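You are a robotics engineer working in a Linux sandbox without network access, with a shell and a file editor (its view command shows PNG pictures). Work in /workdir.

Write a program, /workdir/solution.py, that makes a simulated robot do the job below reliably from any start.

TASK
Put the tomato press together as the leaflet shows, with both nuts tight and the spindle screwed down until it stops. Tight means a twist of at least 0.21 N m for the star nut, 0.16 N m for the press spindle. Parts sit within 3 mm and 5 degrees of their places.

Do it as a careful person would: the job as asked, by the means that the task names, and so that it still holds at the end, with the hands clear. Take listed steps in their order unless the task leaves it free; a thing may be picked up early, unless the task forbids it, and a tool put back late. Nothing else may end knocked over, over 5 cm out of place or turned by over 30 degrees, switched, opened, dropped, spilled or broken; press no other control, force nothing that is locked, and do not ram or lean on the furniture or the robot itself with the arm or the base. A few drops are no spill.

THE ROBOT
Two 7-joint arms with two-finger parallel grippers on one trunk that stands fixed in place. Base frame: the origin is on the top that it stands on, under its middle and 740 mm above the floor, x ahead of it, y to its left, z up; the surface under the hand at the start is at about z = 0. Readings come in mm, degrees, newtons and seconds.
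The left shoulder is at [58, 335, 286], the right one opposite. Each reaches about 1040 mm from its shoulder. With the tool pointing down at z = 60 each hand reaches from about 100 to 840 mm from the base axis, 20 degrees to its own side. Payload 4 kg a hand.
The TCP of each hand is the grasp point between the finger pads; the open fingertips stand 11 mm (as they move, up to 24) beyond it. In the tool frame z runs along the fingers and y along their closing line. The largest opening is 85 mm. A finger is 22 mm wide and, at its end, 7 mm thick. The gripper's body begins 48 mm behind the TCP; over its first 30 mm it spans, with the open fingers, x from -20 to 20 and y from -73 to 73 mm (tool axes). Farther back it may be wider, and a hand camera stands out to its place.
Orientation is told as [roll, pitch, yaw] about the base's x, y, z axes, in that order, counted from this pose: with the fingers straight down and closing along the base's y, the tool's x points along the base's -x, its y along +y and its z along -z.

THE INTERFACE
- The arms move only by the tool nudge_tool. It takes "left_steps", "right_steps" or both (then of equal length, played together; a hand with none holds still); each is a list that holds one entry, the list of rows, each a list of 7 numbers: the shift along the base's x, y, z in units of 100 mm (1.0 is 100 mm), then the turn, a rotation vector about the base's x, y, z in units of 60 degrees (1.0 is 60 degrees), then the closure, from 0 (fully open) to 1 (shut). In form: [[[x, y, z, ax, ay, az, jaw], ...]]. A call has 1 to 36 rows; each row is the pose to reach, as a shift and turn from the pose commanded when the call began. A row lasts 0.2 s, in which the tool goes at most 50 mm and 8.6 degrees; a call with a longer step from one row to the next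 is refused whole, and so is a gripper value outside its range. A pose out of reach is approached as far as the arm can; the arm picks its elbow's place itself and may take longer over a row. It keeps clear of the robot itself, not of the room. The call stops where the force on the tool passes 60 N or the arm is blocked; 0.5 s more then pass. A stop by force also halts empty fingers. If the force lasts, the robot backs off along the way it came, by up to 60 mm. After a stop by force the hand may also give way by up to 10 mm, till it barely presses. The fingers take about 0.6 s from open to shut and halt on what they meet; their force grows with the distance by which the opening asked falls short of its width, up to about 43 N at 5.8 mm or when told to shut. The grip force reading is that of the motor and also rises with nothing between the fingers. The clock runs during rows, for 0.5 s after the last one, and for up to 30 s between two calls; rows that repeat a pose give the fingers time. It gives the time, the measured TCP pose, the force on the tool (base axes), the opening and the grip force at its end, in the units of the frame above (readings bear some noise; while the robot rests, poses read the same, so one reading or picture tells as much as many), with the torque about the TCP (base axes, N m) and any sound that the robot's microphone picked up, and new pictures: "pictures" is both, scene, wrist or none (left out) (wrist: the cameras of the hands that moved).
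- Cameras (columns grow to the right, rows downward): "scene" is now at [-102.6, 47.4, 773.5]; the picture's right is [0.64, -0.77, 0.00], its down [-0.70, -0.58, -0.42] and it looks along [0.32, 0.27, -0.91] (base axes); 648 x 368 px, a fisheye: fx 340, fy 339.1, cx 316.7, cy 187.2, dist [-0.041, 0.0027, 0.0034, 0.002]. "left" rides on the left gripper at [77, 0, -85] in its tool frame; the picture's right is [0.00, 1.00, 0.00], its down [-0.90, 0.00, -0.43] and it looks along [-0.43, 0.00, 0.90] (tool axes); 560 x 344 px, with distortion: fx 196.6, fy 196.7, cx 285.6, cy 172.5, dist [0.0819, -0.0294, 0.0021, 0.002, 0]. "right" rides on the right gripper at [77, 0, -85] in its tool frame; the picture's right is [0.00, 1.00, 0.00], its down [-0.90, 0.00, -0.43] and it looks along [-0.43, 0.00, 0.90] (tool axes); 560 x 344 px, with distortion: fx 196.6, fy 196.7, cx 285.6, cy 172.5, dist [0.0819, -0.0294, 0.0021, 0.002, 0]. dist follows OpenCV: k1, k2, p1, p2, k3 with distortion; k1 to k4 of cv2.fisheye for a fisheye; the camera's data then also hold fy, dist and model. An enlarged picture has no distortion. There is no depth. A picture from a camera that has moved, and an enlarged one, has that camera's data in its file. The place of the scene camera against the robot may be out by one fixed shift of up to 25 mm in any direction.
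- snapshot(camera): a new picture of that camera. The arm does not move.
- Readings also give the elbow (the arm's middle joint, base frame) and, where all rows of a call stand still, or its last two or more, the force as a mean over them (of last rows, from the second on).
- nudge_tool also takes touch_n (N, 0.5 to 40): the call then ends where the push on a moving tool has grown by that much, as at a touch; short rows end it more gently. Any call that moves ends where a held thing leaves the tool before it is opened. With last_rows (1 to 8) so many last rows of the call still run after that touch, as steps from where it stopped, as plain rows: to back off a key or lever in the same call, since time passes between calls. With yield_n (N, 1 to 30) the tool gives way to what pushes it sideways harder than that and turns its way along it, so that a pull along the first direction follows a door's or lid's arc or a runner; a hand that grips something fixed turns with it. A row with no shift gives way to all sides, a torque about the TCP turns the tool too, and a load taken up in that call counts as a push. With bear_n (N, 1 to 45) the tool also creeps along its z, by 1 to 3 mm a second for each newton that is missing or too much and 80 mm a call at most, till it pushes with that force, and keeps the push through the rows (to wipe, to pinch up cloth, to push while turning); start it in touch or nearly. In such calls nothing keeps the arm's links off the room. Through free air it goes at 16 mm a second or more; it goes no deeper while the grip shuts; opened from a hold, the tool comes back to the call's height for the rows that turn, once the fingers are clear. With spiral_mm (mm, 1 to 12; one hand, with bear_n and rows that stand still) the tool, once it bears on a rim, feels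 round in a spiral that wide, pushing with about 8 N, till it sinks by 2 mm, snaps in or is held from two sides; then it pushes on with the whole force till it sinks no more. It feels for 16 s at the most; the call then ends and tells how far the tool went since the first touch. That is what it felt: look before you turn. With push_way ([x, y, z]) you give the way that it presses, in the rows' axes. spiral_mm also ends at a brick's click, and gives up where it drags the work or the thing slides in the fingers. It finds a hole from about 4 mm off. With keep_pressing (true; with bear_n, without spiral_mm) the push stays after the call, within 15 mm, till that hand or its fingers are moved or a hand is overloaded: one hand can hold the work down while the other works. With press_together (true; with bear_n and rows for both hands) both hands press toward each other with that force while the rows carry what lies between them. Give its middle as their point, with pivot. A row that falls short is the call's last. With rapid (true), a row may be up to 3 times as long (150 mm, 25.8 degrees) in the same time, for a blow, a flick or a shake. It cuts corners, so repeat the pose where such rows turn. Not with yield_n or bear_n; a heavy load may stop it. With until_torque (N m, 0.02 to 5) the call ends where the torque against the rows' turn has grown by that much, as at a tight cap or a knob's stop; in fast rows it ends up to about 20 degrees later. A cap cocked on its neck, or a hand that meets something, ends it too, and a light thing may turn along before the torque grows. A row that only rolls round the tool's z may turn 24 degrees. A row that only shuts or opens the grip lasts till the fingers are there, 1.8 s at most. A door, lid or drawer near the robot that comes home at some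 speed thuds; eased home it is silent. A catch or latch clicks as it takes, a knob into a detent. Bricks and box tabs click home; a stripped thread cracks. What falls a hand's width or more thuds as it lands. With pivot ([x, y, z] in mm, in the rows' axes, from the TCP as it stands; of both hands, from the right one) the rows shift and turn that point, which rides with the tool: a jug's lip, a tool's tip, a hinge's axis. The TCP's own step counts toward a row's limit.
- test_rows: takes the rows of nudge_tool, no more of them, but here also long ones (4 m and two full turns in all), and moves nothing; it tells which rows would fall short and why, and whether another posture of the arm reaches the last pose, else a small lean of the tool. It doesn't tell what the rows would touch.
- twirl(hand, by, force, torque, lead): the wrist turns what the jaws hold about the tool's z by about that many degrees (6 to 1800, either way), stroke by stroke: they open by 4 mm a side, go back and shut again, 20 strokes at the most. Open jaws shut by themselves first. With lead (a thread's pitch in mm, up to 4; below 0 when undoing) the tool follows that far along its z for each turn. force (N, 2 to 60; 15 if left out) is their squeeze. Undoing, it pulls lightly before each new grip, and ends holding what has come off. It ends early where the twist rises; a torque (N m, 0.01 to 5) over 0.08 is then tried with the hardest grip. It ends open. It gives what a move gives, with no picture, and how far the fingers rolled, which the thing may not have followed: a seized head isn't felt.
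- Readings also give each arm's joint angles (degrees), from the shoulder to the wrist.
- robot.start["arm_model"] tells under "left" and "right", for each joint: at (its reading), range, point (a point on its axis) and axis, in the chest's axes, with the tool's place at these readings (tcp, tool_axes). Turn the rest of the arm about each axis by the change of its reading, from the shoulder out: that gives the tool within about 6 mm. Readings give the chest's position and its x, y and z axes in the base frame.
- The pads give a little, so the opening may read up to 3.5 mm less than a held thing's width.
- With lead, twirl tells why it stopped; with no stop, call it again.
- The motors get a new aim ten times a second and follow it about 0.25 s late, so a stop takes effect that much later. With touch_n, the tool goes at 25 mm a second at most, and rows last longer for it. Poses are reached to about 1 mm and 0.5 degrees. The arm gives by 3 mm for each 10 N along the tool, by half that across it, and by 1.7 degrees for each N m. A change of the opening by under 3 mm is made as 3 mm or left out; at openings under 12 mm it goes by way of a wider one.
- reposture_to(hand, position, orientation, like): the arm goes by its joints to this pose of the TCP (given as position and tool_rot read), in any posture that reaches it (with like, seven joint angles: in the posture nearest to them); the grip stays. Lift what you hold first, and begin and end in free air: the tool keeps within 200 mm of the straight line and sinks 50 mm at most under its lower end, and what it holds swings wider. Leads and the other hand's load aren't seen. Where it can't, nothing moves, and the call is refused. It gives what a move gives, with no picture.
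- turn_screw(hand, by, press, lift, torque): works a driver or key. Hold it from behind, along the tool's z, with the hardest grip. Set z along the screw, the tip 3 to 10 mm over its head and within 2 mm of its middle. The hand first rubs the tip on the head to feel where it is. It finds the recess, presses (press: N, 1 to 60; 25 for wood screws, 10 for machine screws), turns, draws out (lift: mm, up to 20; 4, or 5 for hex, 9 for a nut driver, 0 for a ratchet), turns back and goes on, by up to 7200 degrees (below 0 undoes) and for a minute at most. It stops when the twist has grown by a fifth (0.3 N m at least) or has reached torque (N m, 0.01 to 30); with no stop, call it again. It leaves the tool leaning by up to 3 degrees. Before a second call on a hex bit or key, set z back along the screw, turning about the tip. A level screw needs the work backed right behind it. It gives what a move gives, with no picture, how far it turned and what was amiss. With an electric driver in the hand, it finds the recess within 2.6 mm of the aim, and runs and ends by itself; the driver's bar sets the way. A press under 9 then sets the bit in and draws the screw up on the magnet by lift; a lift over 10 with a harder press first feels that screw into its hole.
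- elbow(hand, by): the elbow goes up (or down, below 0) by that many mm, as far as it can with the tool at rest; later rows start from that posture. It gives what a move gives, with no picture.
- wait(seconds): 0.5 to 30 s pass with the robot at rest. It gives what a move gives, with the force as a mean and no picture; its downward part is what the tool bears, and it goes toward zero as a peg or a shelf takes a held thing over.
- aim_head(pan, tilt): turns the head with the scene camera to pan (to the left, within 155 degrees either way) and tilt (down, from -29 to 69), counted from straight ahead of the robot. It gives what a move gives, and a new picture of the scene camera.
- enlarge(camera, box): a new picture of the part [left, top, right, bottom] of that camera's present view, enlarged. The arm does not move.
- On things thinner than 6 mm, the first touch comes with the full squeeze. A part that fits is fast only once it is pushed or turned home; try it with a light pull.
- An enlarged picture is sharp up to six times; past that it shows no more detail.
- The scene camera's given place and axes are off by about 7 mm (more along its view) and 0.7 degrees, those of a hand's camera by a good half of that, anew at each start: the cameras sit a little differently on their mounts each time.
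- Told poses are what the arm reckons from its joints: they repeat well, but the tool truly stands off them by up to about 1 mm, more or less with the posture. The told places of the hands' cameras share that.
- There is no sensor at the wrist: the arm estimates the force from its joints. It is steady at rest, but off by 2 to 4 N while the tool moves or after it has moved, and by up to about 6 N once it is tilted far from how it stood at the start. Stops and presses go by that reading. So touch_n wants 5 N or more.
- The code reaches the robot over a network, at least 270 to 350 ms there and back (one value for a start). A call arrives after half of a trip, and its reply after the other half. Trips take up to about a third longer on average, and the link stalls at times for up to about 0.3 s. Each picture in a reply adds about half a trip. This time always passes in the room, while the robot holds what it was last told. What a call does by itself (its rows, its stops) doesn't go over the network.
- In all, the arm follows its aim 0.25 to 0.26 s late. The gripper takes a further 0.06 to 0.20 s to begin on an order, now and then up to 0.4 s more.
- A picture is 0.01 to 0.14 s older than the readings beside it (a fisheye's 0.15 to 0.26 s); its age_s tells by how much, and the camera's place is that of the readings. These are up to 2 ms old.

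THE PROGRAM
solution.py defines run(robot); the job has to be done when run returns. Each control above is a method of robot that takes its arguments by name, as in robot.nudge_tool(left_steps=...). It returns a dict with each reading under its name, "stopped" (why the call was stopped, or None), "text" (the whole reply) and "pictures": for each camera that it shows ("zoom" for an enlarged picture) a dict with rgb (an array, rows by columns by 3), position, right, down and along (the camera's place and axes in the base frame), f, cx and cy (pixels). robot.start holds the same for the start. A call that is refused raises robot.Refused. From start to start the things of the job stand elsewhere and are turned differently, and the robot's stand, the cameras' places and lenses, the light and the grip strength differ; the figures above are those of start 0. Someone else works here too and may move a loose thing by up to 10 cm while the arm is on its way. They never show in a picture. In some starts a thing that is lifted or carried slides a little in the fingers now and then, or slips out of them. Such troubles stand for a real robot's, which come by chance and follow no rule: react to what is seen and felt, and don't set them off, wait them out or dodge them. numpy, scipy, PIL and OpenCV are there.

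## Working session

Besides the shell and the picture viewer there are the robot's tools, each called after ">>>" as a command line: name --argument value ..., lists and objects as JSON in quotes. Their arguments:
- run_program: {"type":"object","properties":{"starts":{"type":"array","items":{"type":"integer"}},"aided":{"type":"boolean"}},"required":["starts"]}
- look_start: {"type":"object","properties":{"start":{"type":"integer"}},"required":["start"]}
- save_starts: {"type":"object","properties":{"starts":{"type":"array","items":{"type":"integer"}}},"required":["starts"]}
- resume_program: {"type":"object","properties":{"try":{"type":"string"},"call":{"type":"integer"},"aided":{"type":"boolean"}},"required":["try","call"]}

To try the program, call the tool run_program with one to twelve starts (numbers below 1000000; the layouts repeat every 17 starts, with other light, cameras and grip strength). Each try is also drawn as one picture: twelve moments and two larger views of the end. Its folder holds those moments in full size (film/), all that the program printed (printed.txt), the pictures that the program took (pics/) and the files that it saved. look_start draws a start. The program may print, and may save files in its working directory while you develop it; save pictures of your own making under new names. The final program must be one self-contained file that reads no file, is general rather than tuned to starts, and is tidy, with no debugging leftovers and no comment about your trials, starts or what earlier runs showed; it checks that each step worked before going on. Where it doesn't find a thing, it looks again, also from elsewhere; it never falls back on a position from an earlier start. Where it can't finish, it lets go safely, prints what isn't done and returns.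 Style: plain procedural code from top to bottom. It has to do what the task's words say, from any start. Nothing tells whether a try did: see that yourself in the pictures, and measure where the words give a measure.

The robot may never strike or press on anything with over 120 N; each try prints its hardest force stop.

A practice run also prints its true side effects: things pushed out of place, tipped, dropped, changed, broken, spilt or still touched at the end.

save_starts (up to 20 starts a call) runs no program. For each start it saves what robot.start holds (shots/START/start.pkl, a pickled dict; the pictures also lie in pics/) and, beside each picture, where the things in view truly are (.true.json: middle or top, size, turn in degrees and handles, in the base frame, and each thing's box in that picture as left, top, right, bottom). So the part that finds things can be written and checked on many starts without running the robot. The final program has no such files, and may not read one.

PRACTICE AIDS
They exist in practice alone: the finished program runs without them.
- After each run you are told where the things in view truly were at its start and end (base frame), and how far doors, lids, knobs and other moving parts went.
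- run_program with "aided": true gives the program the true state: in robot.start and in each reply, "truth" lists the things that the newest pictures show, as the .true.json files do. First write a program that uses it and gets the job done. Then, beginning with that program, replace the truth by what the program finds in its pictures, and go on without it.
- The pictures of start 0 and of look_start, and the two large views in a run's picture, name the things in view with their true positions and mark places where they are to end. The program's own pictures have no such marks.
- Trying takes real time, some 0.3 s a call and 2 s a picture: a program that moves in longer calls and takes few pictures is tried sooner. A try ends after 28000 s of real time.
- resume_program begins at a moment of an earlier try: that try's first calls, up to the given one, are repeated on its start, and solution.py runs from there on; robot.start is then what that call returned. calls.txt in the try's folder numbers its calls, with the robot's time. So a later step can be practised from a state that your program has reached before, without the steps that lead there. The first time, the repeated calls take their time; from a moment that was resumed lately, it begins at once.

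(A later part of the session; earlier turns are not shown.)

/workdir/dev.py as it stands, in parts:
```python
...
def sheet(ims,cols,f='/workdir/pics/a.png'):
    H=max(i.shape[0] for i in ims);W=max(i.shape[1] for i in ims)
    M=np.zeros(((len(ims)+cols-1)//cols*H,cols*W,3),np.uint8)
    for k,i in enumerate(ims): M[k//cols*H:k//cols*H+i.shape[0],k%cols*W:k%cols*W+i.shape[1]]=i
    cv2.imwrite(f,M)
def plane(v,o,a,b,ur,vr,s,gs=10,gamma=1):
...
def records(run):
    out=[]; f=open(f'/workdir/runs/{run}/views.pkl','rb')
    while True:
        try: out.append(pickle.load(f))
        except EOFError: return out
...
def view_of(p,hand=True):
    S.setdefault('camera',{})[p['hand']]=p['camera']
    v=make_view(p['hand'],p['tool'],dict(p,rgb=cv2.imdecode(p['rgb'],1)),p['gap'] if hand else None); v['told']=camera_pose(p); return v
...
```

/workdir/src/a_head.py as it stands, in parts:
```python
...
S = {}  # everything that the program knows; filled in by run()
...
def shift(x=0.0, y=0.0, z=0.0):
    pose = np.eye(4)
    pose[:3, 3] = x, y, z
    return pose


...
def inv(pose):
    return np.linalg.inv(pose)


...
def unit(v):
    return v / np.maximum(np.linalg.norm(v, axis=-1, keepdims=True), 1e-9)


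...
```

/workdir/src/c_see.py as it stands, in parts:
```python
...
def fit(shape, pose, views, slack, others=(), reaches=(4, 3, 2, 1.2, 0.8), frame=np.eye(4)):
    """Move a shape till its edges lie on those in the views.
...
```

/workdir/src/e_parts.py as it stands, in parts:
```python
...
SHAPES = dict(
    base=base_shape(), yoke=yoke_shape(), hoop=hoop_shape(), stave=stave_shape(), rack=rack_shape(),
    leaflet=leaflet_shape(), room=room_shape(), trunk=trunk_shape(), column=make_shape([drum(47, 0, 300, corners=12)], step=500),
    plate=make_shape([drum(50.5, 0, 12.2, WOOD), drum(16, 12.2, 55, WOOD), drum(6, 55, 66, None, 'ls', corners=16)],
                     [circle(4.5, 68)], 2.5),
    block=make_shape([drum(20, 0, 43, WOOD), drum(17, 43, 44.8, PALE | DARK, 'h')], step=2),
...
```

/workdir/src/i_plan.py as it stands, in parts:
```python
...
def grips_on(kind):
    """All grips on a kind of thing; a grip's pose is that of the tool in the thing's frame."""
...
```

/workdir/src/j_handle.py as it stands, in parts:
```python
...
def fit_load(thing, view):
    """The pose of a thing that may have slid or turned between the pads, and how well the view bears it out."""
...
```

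View /workdir/pics/a.png

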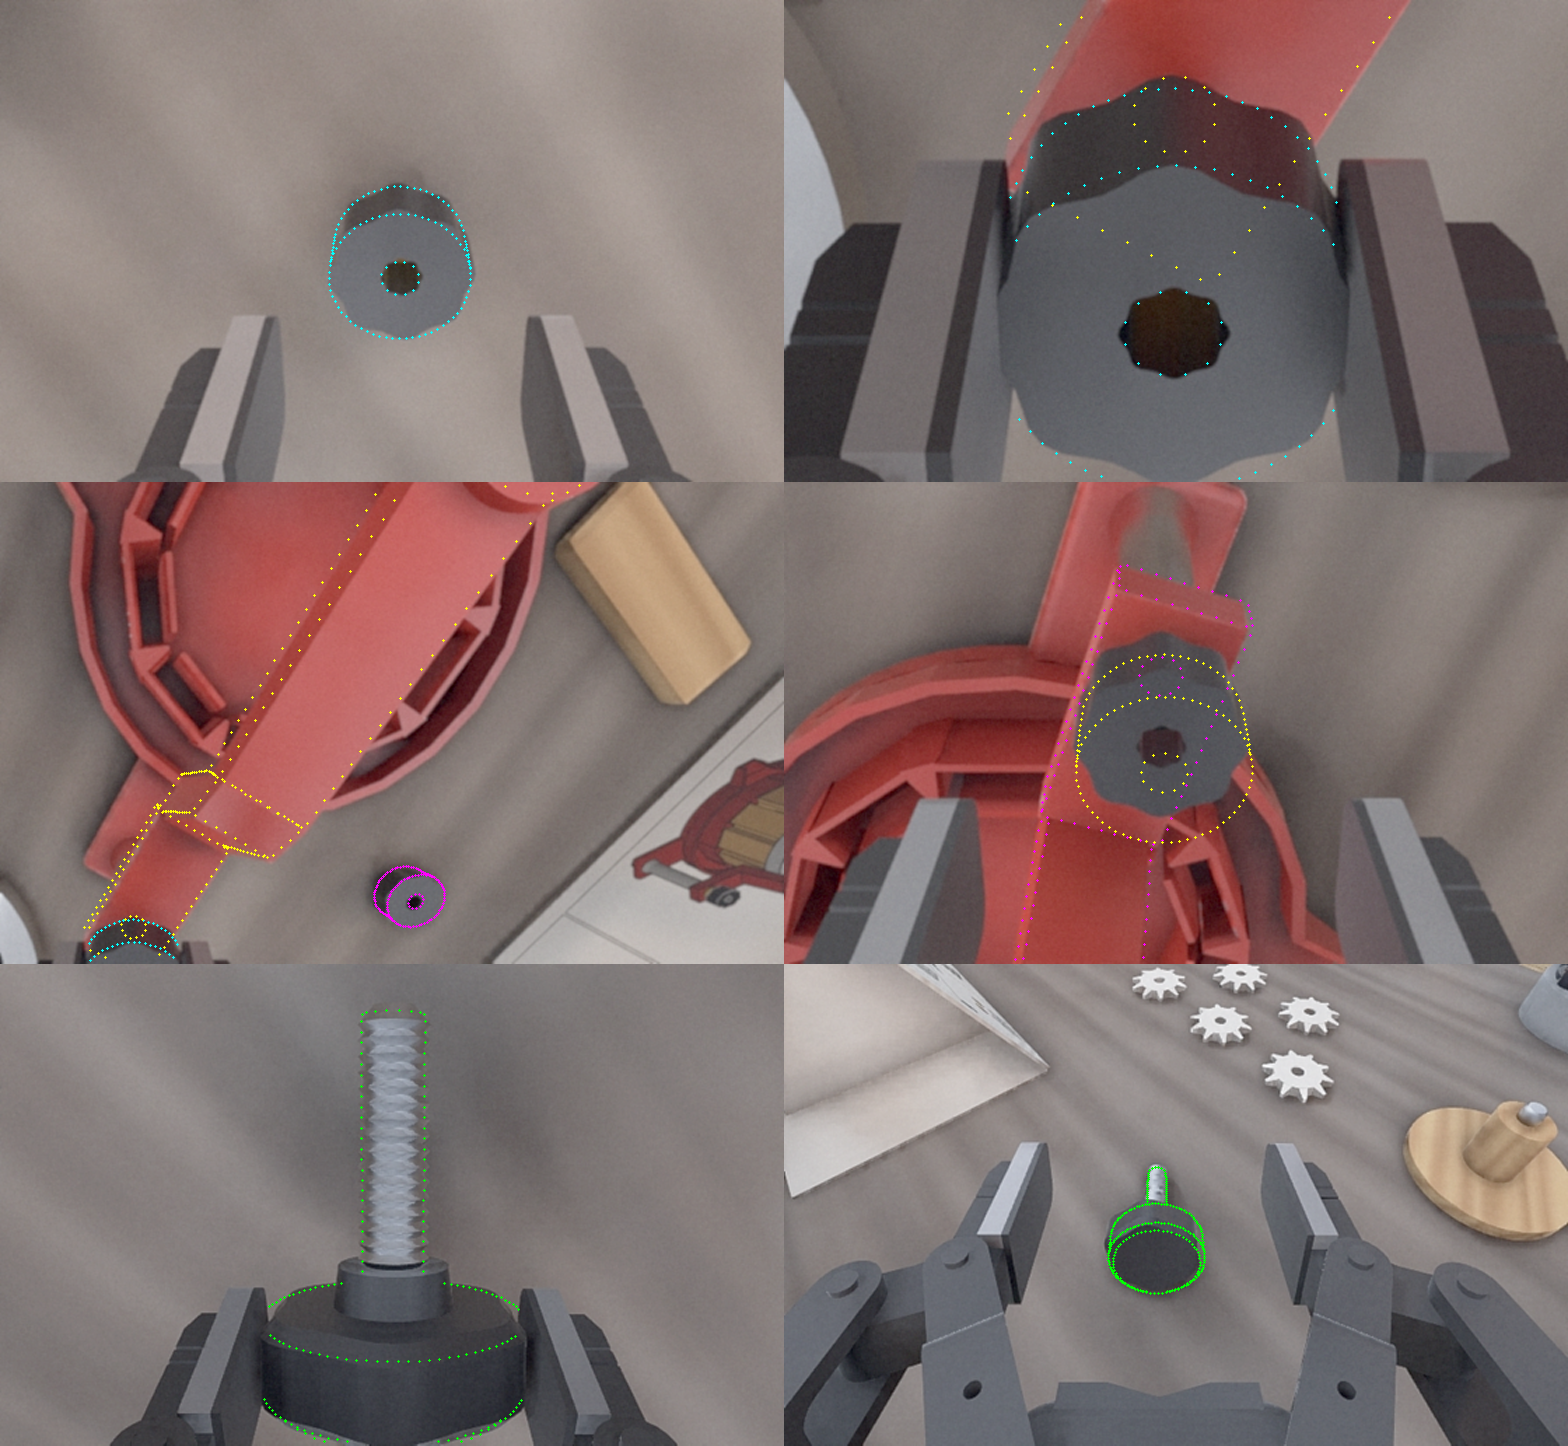

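```bash
cd /workdir; cat > t36.py <<'E'
from dev import *
R=records('012_start9'); p=R[-1]; v=view_of(p); S['things']=p['things']
nut=[t for t in p['things'] if t['kind']=='nut' and 'seat' in t][0]
for z in range(-14,2,2):
    pose,sup=fit(SHAPES['nut'],shift(0,0,z)@nut['pose'],[v],[.5,.5,3,0,0,0],reaches=(1.5,1,.7)); print(z,(pose-nut['pose'])[:3,3],round(sup,2))
yoke=[t for t in p['things'] if t['kind']=='yoke'][0]; pose,sup=fit(SHAPES['yoke'],yoke['pose'],[v],[2,2,2,0,0,.5]); print((pose-yoke['pose'])[:3,3],sup, nut['pose'][:3,3])
R8=records('012_start8'); p=R8[-3]; v8=view_of(p); th=[t for t in p['things'] if t.get('hand')][0]; pose,sup=fit_load(th,v8)
up=inv(pose)[:3,:3]@(v8['eye']-pose[:3,3]); up[2]=0; up=unit(up); side=np.cross(up,Z)
im=plane(v8,pose[:3,3],pose[:3,:3]@Z,pose[:3,:3]@side,(-5,80),(-30,30),12,5,.7)
p=R[-3]; v9=view_of(p); th=[t for t in p['things'] if t.get('hand')][0]; pose=v9['tool']@inv(grips_on('nut')[0]['pose'])
im2=plane(v9,pose[:3,3]+22*pose[:3,2],v9['tool'][:3,0],v9['tool'][:3,1],(-22,22),(-22,22),15,5,.6)
sheet([im,im2],2)
E
python3 t36.py
```

```text
-14 [  0.21   0.07 -13.79] 0.46
-12 [  0.3    0.13 -10.14] 0.58
-10 [ 0.33  0.09 -7.88] 0.91
-8 [ 0.4   0.02 -7.6 ] 0.9
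-6 [ 0.44 -0.04 -7.37] 0.9
-4 [ 0.24 -0.01 -7.08] 0.89
-2 [ 0.38 -0.03 -3.18] 0.57
0 [-0.09 -0.06  0.24] 0.48
[ 0.12  0.7  -0.9 ] 0.8142857142857143 [275.13 454.96 108.12]
```

View /workdir/pics/a.png

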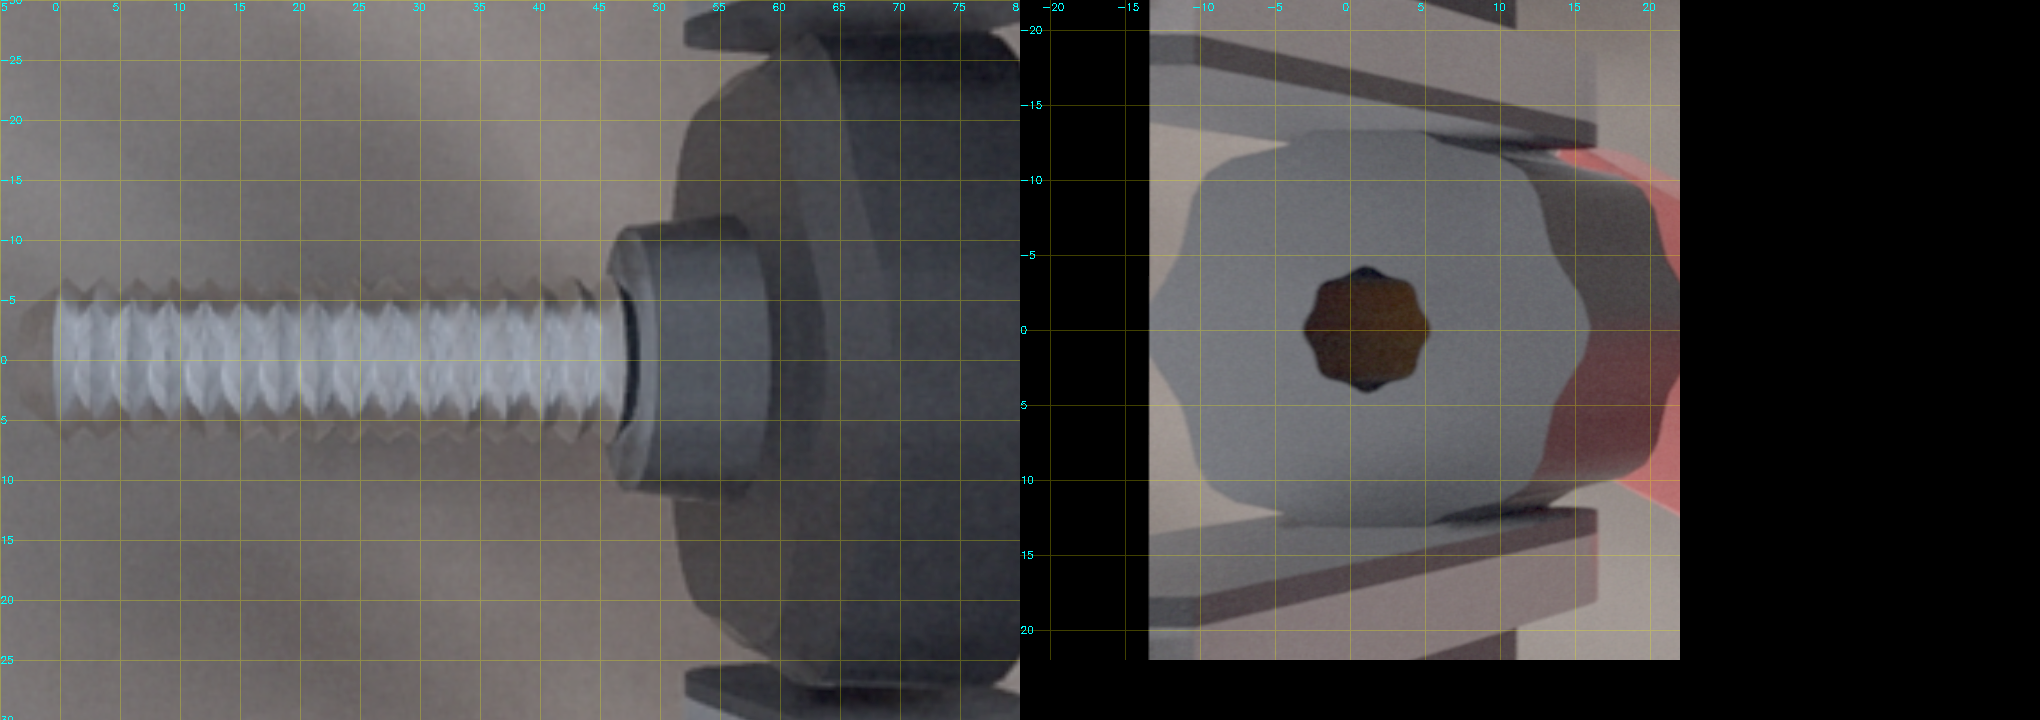

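```bash
cd /workdir && wc -l src/*.py && ls
```

```text
   91 src/a_head.py
  152 src/b_shape.py
  186 src/c_see.py
  111 src/d_arm.py
  131 src/e_parts.py
  256 src/f_move.py
   47 src/g_look.py
  311 src/h_find.py
  170 src/i_plan.py
  184 src/j_handle.py
   88 src/k_job.py
 1727 total
all.sh
basepar.pkl
build.py
dev.py
devrun.py
fingpar.pkl
fix008L.npy
fix008R.npy
lst.py
mock.py
mont.py
pics
runs
shots
solution.py
src
start0
t1.py
t10.py
t11.py
t12.py
t13.py
t14.py
t15.py
t16.py
t17.py
t18.py
t19.py
t2.py
t20.py
t21.py
t22.py
t23.py
t24.py
t25.py
t26.py
t27.py
t28.py
t29.py
t3.py
t30.py
t31.py
t32.py
t33.py
t34.py
t35.py
t36.py
t4.py
t5.py
t6.py
t7.py
t8.py
t9.py
x1.py
x2.py
x3.py
xlib.py
```

```bash
cd /workdir && cat src/a_head.py src/b_shape.py src/c_see.py
```

```text
"""Put the tomato press together: plate, thrust block, ten staves, hoop, yoke, two nuts, spindle.

Lengths are in mm and angles in degrees. A pose is a 4x4 matrix in the robot's base frame.
"""
import functools

import cv2
import numpy as np
from scipy.spatial.transform import Rotation

cv2.setNumThreads(1)

S = {}  # everything that the program knows; filled in by run()

X, Y, Z = np.eye(3)
DOWN = np.diag([-1.0, 1.0, -1.0, 1.0])  # the tool with its fingers straight down


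# ---------------------------------------------------------------- poses

def shift(x=0.0, y=0.0, z=0.0):
    pose = np.eye(4)
    pose[:3, 3] = x, y, z
    return pose


def turn(axis, degrees):
    return twist(np.r_[0, 0, 0, np.asarray(axis, float) * np.radians(degrees)])


def twist(six):
    """The pose with this shift and this rotation vector (radians)."""
    pose = shift(*six[:3])
    pose[:3, :3] = cv2.Rodrigues(np.array(six[3:], float))[0]
    return pose


def inv(pose):
    return np.linalg.inv(pose)


def apply(pose, points):
    """Points carried by one pose, or by each of a stack of poses."""
    return points @ np.swapaxes(pose[..., :3, :3], -1, -2) + pose[..., None, :3, 3]


def unit(v):
    return v / np.maximum(np.linalg.norm(v, axis=-1, keepdims=True), 1e-9)


def rotvec(a, b):
    """The turn from pose a to pose b, about the base's axes, in degrees."""
    r = b[..., :3, :3] @ np.swapaxes(a[..., :3, :3], -1, -2)
    sine = np.stack([r[..., 2, 1] - r[..., 1, 2], r[..., 0, 2] - r[..., 2, 0], r[..., 1, 0] - r[..., 0, 1]], -1) / 2
    size = np.arctan2(np.linalg.norm(sine, axis=-1), (np.trace(r, axis1=-2, axis2=-1) - 1) / 2)
    return np.degrees(unit(sine + 2e-9 * Z) * size[..., None])


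def distance(a, b):
    return np.linalg.norm(a[..., :3, 3] - b[..., :3, 3], axis=-1)


def angle(a, b):
    return np.linalg.norm(rotvec(a, b), axis=-1)


def lean(pose):
    """How far the pose's z axis is from plumb, up or down."""
    return np.degrees(np.arccos(np.minimum(np.abs(pose[..., 2, 2]), 1)))


def heading(v):
    return np.degrees(np.arctan2(v[..., 1], v[..., 0]))


def wrap(degrees):
    return (degrees + 180) % 360 - 180


def grid(*axes):
    return np.stack(np.meshgrid(*axes, indexing='ij'), -1).reshape(-1, len(axes)).astype(float)


def span(low, high, step):
    return np.linspace(low, high, int(np.ceil((high - low) / step)) + 1)


def ring(radius, z=0.0, corners=32, phase=0.0):
    a = np.radians(phase + np.arange(corners) * 360 / corners)
    return np.c_[radius * np.cos(a), radius * np.sin(a), np.full(corners, float(z))]


# ---------------------------------------------------------------- shapes

TABLE, WOOD, BROWN, RED, DARK, PALE, OTHER = 1, 2, 4, 8, 16, 32, 64  # the colours that pictures are sorted into


def loft(low, high, round_=False, colour=None, edges='lsh'):
    """A convex solid between two polygons; edges names those that show: low, side, high."""
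    low, high = np.array(low, float), np.array(high, float)
    middle = (low.mean(0) + high.mean(0)) / 2
    normals = np.cross(np.roll(high, -1, 0) - low, high - np.roll(low, -1, 0))
    caps = [np.cross(p - p.mean(0), np.roll(p, -1, 0) - p.mean(0)).sum(0) for p in (low, high)]
    normals, anchors = unit(np.vstack([normals, caps])), np.vstack([low, low[0], high[0]])
    normals *= np.sign(((anchors - middle) * normals).sum(1))[:, None]
    corners, offsets = np.vstack([low, high]), (normals * anchors).sum(1)
    return dict(low=low, high=high, normals=normals, offsets=offsets, planes=np.c_[normals, offsets].astype(np.float32),
                middle=middle, radius=np.linalg.norm(corners - middle, axis=1).max(), round=round_, colour=colour, edges=edges,
                box=np.array([corners.min(0), corners.max(0)], np.float32)[..., None])


def oblong(x0, x1, y0, y1, z):
    return np.array([[x0, y0, z], [x1, y0, z], [x1, y1, z], [x0, y1, z]], float)


def cuboid(x0, x1, y0, y1, z0, z1, colour=None, edges='lsh'):
    return loft(oblong(x0, x1, y0, y1, z0), oblong(x0, x1, y0, y1, z1), False, colour, edges)


def drum(radius, z0, z1, colour=None, edges='lsh', x=0.0, corners=32):
    return loft(ring(radius, z0, corners) + x * X, ring(radius, z1, corners) + x * X, True, colour, edges)


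def slab(profile, half_width, colour=None, edges='lsh'):
    """A solid with this outline in the x-z plane."""
    return loft(*[[(x, y, z) for x, z in profile] for y in (-half_width, half_width)], False, colour, edges)


def lobed(radius, depth, lobes, z):
    outline = ring(1.0, 0.0, 8 * lobes)
    return outline * (radius - depth * (1 - np.cos(np.arange(8 * lobes) * np.pi / 4)) / 2)[:, None] + z * Z


def inside(solid, points, margin=0.0):
    return (points @ solid['normals'].T - solid['offsets']).max(-1) < margin


def skin(solids, step):
    """Points all over these solids, about a step apart."""
    points = []
    for solid in solids:
        low, high = solid['low'], solid['high']
        outlines = [low + part * (high - low) for part in span(0, 1, step / np.linalg.norm(high - low, axis=1).max())]
        for cap in (low, high):
            size = np.linalg.norm(cap - cap.mean(0), axis=1).mean()
            outlines += [cap + part * (cap.mean(0) - cap) for part in span(0, 1, 1.3 * step / size)[1:]]
        dense = np.vstack([low, high] + [a + span(0, 1, step / (np.linalg.norm(b - a) + 1e-6))[:, None] * (b - a)
                                         for outline in outlines for a, b in zip(outline, np.roll(outline, -1, 0))])
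        points.append(dense[np.unique(np.round(dense / (0.8 * step)), axis=0, return_index=True)[1]])
    points = np.vstack(points)
    return points[~np.any([inside(solid, points, -0.5) for solid in solids], 0)]


def face_spots(solid):
    """Points on a solid's faces, well within their edges, each with its normal and colour."""
    low, high, normals = solid['low'], solid['high'], solid['normals']
    faces = [([low[i - 1], low[i], high[i], high[i - 1]], normals[i - 1]) for i in range(0, len(low), 3 if solid['round'] else 1)]
    spots = []
    for cap, normal in ((low, normals[-2]), (high, normals[-1])):
        if len(cap) == 4:
            faces.append((cap, normal))
        else:
            spots += [(0.65 * corner + 0.35 * cap.mean(0), normal) for corner in cap[::1 + len(cap) // 16]]
    for (a, b, c, d), normal in faces:
        counts = [int(np.clip(np.linalg.norm(side) / 14, 1, 7)) for side in (b - a, d - a)]
        for u, v in grid(*[(np.arange(count) + 0.5) / count for count in counts]):
            spots.append(((1 - v) * (a + u * (b - a)) + v * (d + u * (c - d)), normal))
    return [(point, normal, solid['colour']) for point, normal in spots]


def make_shape(solids, lines=(), step=4.0, spots=()):
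    """Solids with sample points on their edges. A line is (polygon, normal), spots are (points, normal, colour)."""
    segments, spots = [], [(point, normal, colour) for points, normal, colour in spots for point in points]
    for solid in solids:
        low, high, normals = solid['low'], solid['high'], solid['normals']
        for i in range(len(low)):
            j = (i + 1) % len(low)
            for kind, a, b, other in (('l', low[i], low[j], -2), ('h', high[i], high[j], -1), ('s', low[j], high[j], j)):
                if kind in solid['edges']:
                    segments.append((a, b, normals[i], normals[other], kind == 's' and solid['round']))
        spots += [spot for spot in face_spots(solid) if spot[2] and not any(inside(other, spot[0] + spot[1]) for other in solids)]
    for polygon, normal in lines:
        segments += [(a, b, normal, normal, False) for a, b in zip(polygon[:-1], polygon[1:])]
    rows = []
    for a, b, first, second, outline_only in segments:
        count = int(max(1, round(np.linalg.norm(b - a) / step)))
        rows += [np.r_[a + (b - a) * (k + 0.5) / count, unit(b - a), first, second, outline_only] for k in range(count)]
    rows = np.array(rows).reshape(-1, 13)
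    corners = np.vstack([solid[k] for solid in solids for k in ('low', 'high')])
    return dict(solids=solids, points=rows[:, :3], along=rows[:, 3:6], first=rows[:, 6:9], second=rows[:, 9:12],
                outline_only=rows[:, 12] > 0, corners=corners, middle=(corners.min(0) + corners.max(0)) / 2,
                radius=np.ptp(corners, axis=0).max() / 2, spots=np.array([spot[0] for spot in spots]),
                spot_normals=np.array([spot[1] for spot in spots]), spot_colours=np.array([spot[2] for spot in spots], np.uint8))


def closed(polygon):
    return np.vstack([polygon, polygon[:1]])


def hidden(solids, pose, eye, points):
    """Which of the points these solids, at this pose, hide from the eye."""
    back = inv(pose)
    eye = apply(back, eye[None])[0]
    rays = apply(back, points) - eye
    ways = unit(rays)
    result = np.zeros(len(points), bool)
    for solid in solids:
        to_middle = solid['middle'] - eye
        near = np.flatnonzero(~result & (np.square(ways @ to_middle) > to_middle @ to_middle - solid['radius'] ** 2))
        if len(near):
            slope = rays[near] @ solid['normals'].T
            cut = (solid['offsets'] - 0.25 - solid['normals'] @ eye) / np.where(np.abs(slope) < 1e-9, 1e-9, slope)
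            enter = np.where(slope < 0, cut, 0).max(1)
            result[near] = enter < np.where(slope >= 0, cut, 1).min(1).clip(max=1)
    return result


def fingertip(opening):
    """How far the fingertips stand beyond the TCP at this opening."""
    return np.sqrt(57.15 ** 2 - (opening / 2 - 5.3) ** 2) - 32.4


def hand_solids(opening, link_width=20):
    """Two pads with their backs, two links, the palm, then the body and what is mounted on it."""
    half, tip = opening / 2, fingertip(opening)
    knee = -64 - 27 * opening / 85
    link = [(half + 1, tip - 39), (half + 15, tip - 39), (half + 33, tip - 49), (max(70, half + 30), knee), (55, -98), (7, -89)]
    pads, links = [], []
    for side in (1, -1):
        pads += [cuboid(-11, 11, side * half, side * (half + 7), tip - 37.5, tip),
                 cuboid(-11, 11, side * (half + 7), side * (half + 13.5), tip - 42, tip - 6.5)]
        links.append(loft(*[[(x, side * y, z) for y, z in link] for x in (-link_width, link_width)]))
    return pads + links + [cuboid(-20, 20, -25, 25, -100, -46), drum(40, -230, -98, corners=12),
                           cuboid(-56, -30, -15, 15, -123, -83), cuboid(35, 99, -15, 15, -120, -78),
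                           cuboid(30, 86, -46, 46, -162, -122)]


@functools.cache
def hand_points(opening):
    """Points on the hand, and the room that each needs around it."""
    solids = hand_solids(opening)
    groups = [skin(solids[:4], 8.5), skin(solids[4:7], 18), skin(solids[7:], 30)]
    return np.vstack(groups), np.repeat([0.0, 2.0, 5.0], [len(group) for group in groups])

# ---------------------------------------------------------------- pictures

def project(view, points):
    """Pixels and depths of points."""
    local = (points - view['eye']) @ view['axes']
    depth = np.maximum(local[..., 2], 1.0)
    return local[..., :2] * (view['f'] / depth)[..., None] + view['centre'], depth


def lookup(image, pixels):
    """The image's values at these pixels; zero outside of it."""
    flat = pixels.reshape(-1, 2).astype(np.float32)
    padded = np.zeros((len(flat) // 4096 + 1, 4096, 2), np.float32)
    padded.reshape(-1, 2)[:len(flat)] = flat
    values = cv2.remap(image, padded if len(flat) >= 4096 else padded[:, :len(flat) + 1], None, cv2.INTER_LINEAR)
    return values.reshape((-1,) + image.shape[2:])[:len(flat)].reshape(pixels.shape[:-1] + image.shape[2:])


def in_sight(view, points):
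    """Which points lie within the picture and clear of the hand."""
    return lookup(view['open'], project(view, points)[0]) > 0


def tones(rgb):
    """Brightness, redness and yellowness, as logarithms, so that exposure and colour cast only shift them."""
    r, g, b = np.moveaxis(np.log(rgb.astype(np.float32) + 8), 2, 0)
    return np.dstack([(r + g + b) / 3, r - g, g - b])


def ground(view, pixels, z=0.0):
    """Where the rays through these pixels come down to the height z."""
    rays = np.c_[(pixels - view['centre']) / view['f'], np.ones(len(pixels))] @ view['axes'].T
    return view['eye'] + rays * np.minimum((view['eye'][2] - z) / np.maximum(-rays[:, 2:], 1e-3), 3000)


def covered(view, blocks, grow=0):
    """The pixels that these blocks, each a list of solids with a pose, cover."""
    mask = np.zeros(view['tone'].shape[:2], np.uint8)
    for solids, pose in blocks:
        for solid in solids:
            corners = apply(pose, np.vstack([solid['low'], solid['high']]))
            depth = (corners - view['eye']) @ view['axes'][:, 2] - 8
            if depth.max() < 0:
                continue
            a, b = (v.ravel() for v in np.meshgrid(np.flatnonzero(depth >= 0), np.flatnonzero(depth < 0)))
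            cuts = corners[a] + (depth[a] / (depth[a] - depth[b]))[:, None] * (corners[b] - corners[a])
            pixels = project(view, np.vstack([corners[depth >= 0], cuts]))[0]
            frame = oblong(-1, mask.shape[1], -1, mask.shape[0], 0)[:, :2].astype(np.float32)
            area, outline = cv2.intersectConvexConvex(cv2.convexHull(pixels.astype(np.float32)), frame)
            if area > 0:
                cv2.fillConvexPoly(mask, cv2.convexHull(np.round(outline * 4).astype(np.int32)), 1, shift=2)
    return cv2.dilate(mask, np.ones((2 * grow + 1,) * 2, np.uint8)) > 0


def grain(view, point):
    """The size of a pixel at this point."""
    return float(project(view, point)[1]) / view['f']


def shown_edges(shape, pose, view, others=(), samples=700):
    """The edge samples of a shape that face this view and that neither it nor the others hide."""
    rays = apply(inv(pose), view['eye'][None])[0] - shape['points']
    first, second = ((rays * shape[k]).sum(1) > 0 for k in ('first', 'second'))
    points = apply(pose, shape['points'])
    index = np.flatnonzero(np.where(shape['outline_only'], first != second, first | second))
    index = index[np.linspace(0, len(index) - 1, min(samples, len(index))).astype(int)]
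    for solids, place in [(shape['solids'], pose)] * (len(shape['solids']) > 1) + list(others):
        index = index[~hidden(solids, place, view['eye'], points[index])]
    return index


def find_edges(view, points, along, reach):
    """For edge samples: the pixel, its normal, how far off along it the picture has an edge, and how clear that is."""
    pixels, depth = project(view, points)
    step = project(view, points + along)[0] - pixels
    tangent = unit(step)
    normal = tangent[:, ::-1] * [1, -1]
    size = int(np.clip(np.ceil(reach * view['f'] / np.median(depth)), 2, 30))
    offsets = np.arange(-size - 2, size + 3)
    strip = (pixels[:, None, None] + offsets[:, None, None] * normal[:, None, None]
             + np.array([-2.0, 0, 2])[:, None] * tangent[:, None, None])
    profile = lookup(view['tone'], strip.clip(0, np.array(view['tone'].shape[1::-1]) - 1)).mean(2)
    slope = np.linalg.norm(profile[:, 2:] - profile[:, :-2], axis=2)
    before, here, after = slope[:, :-2], slope[:, 1:-1], slope[:, 2:]
    clear = here / (here + 0.12) * ((here >= before) & (here >= after))
    best = (clear * np.exp(-0.8 * (offsets[2:-2] / size) ** 2)).argmax(1)
    a, b, c, clear = (v[np.arange(len(points)), best] for v in (before, here, after, clear))
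    off = best - size + ((a - c) / np.minimum(2 * (a - 2 * b + c), -1e-6)).clip(-0.5, 0.5)
    clear = clear * (b > 0.045) * (np.linalg.norm(step, axis=1) * depth / view['f'] > 0.25)
    return pixels, normal, off, clear, depth


def fit(shape, pose, views, slack, others=(), reaches=(4, 3, 2, 1.2, 0.8), frame=np.eye(4)):
    """Move a shape till its edges lie on those in the views.

    slack says how far it may go along and about the three axes of a frame that rides with it (mm, degrees).
    Returns the pose and the share of its shown edges that the pictures bear out.
    """
    slack = np.array(slack, float) * np.repeat([1, np.pi / 180], 3) + 1e-6
    total, support = np.zeros(6), 0.0
    for reach in reaches:
        rows, misses, weights, scales = [], [], [], []
        for view in views:
            index = shown_edges(shape, pose, view, others)
            index = index[in_sight(view, apply(pose, shape['points'][index]))]
            if len(index) < 4:
                continue
            local = shape['points'][index]
            pixels, normal, off, clear, depth = find_edges(view, apply(pose, local), shape['along'][index] @ pose[:3, :3].T, reach)
            sideways = np.c_[normal, -((pixels - view['centre']) * normal).sum(1) / view['f']] @ view['axes'].T @ (pose @ frame)[:3, :3]
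            rows.append(np.hstack([sideways, np.cross(apply(inv(frame), local), sideways)]))
            misses.append(off * depth / view['f'])
            weights.append(clear)
            scales.append(np.maximum(reach / 3, 0.5 * depth / view['f']))
        if not rows:
            return pose, 0.0
        rows, misses, weights, scales = (np.concatenate(v) for v in (rows, misses, weights, scales))
        step = np.zeros(6)
        for n in range(6):
            w = weights / (1 + ((misses - rows @ step) / (scales * (2 if n < 2 else 1))) ** 2) ** 2 / (2 * scales) ** 2
            step = np.linalg.solve((rows.T * w) @ rows + np.diag(slack ** -2), (rows.T * w) @ misses - total / slack ** 2)
        pose, total = pose @ frame @ twist(step) @ inv(frame), total + step
        support = np.mean((weights > 0.3) & (np.abs(misses - rows @ step) < np.maximum(min(0.7, reach), 2 * scales)))
    return pose, support



def edge_maps(view, slop):
    """For each of eight directions, how clear an edge that runs that way is within slop pixels."""
    if slop not in view:
        tone = cv2.GaussianBlur(view['tone'], (0, 0), 0.6)
        gx, gy = (cv2.Sobel(tone, cv2.CV_32F, a, 1 - a, scale=0.25) for a in (1, 0))
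        across = np.arctan2(2 * (gx * gy).sum(2), (gx * gx - gy * gy).sum(2)) / 2
        slope = np.sqrt((gx * gx + gy * gy).sum(2))
        clear = slope / (slope + 0.12) * (slope > 0.04)
        rows, columns = np.indices(slope.shape, np.float32)
        for side in (1, -1):
            clear *= slope >= cv2.remap(slope, columns + side * np.cos(across), rows + side * np.sin(across), cv2.INTER_LINEAR)
        maps = []
        for k in range(8):
            spread = best = (255 * clear * np.maximum(-np.cos(2 * across - k * np.pi / 4), 0) ** 3).astype(np.uint8)
            for n in range(1, slop + 1):
                spread = cv2.dilate(spread, cv2.getStructuringElement(cv2.MORPH_CROSS if n % 2 else cv2.MORPH_RECT, (3, 3)))
                best = np.maximum(best, cv2.convertScaleAbs(spread, alpha=1 - 0.6 * (n / (slop + 0.5)) ** 2))
            maps.append(best)
        view[slop] = np.array(maps)
    return view[slop]


def pixel_table(view, points, shifts):
    """Rows and columns of the points, moved by each of the shifts."""
    local = ((points - view['eye']) @ view['axes']).astype(np.float32) + (shifts @ view['axes']).astype(np.float32)[:, None]
    scale = np.float32(view['f']) / np.maximum(local[..., 2], 1)
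    return tuple((local[..., k] * scale + np.float32(view['centre'][k] + 0.5)).clip(0, size - 1).astype(np.int32)
                 for k, size in zip((1, 0), view['tone'].shape))


def edge_scores(shape, pose, shifts, view, slop, samples=64):
    """How well the view's edges bear out the shape at this pose, moved by each of the shifts, and how much of it shows."""
    index = shown_edges(shape, pose, view, samples=2 * samples)
    if len(index) < 4:
        return np.zeros(len(shifts)), np.zeros(len(shifts))
    index = index[np.linspace(0, len(index) - 1, min(samples, len(index))).astype(int)]
    points = apply(pose, shape['points'][index])
    way = project(view, points + shape['along'][index] @ pose[:3, :3].T)[0] - project(view, points)[0]
    rows, columns = pixel_table(view, points, shifts)
    shown = view['open'][rows, columns]
    clear = edge_maps(view, int(np.clip(round(slop), 1, 12)))[np.round(heading(way) / 22.5).astype(int) % 8, rows, columns]
    return (clear * shown).sum(1) / (255 * np.maximum(shown.sum(1), 1)), shown.mean(1)


def facing_spots(shape, pose, view):
    """The places and colours of those spots on a shape that face the camera."""
    eye = apply(inv(pose), view['eye'][None])[0]
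    facing = (unit(eye - shape['spots']) * shape['spot_normals']).sum(1) > 0.2
    shaded = (shape['spot_colours'] == WOOD) & (shape['spot_normals'] @ pose[2, :3] < 0.5)
    return apply(pose, shape['spots'][facing]), (shape['spot_colours'] | np.uint8(BROWN) * shaded)[facing]


def colour_scores(shape, pose, shifts, view):
    """The share of the shape's spots that have their colour in the view, for each of the shifts."""
    points, colours = facing_spots(shape, pose, view)
    rows, columns = pixel_table(view, points, shifts)
    shown = view['open'][rows, columns]
    return (((view['colour'][rows, columns] & colours) > 0) * shown).sum(1) / np.maximum(shown.sum(1), 1)
```

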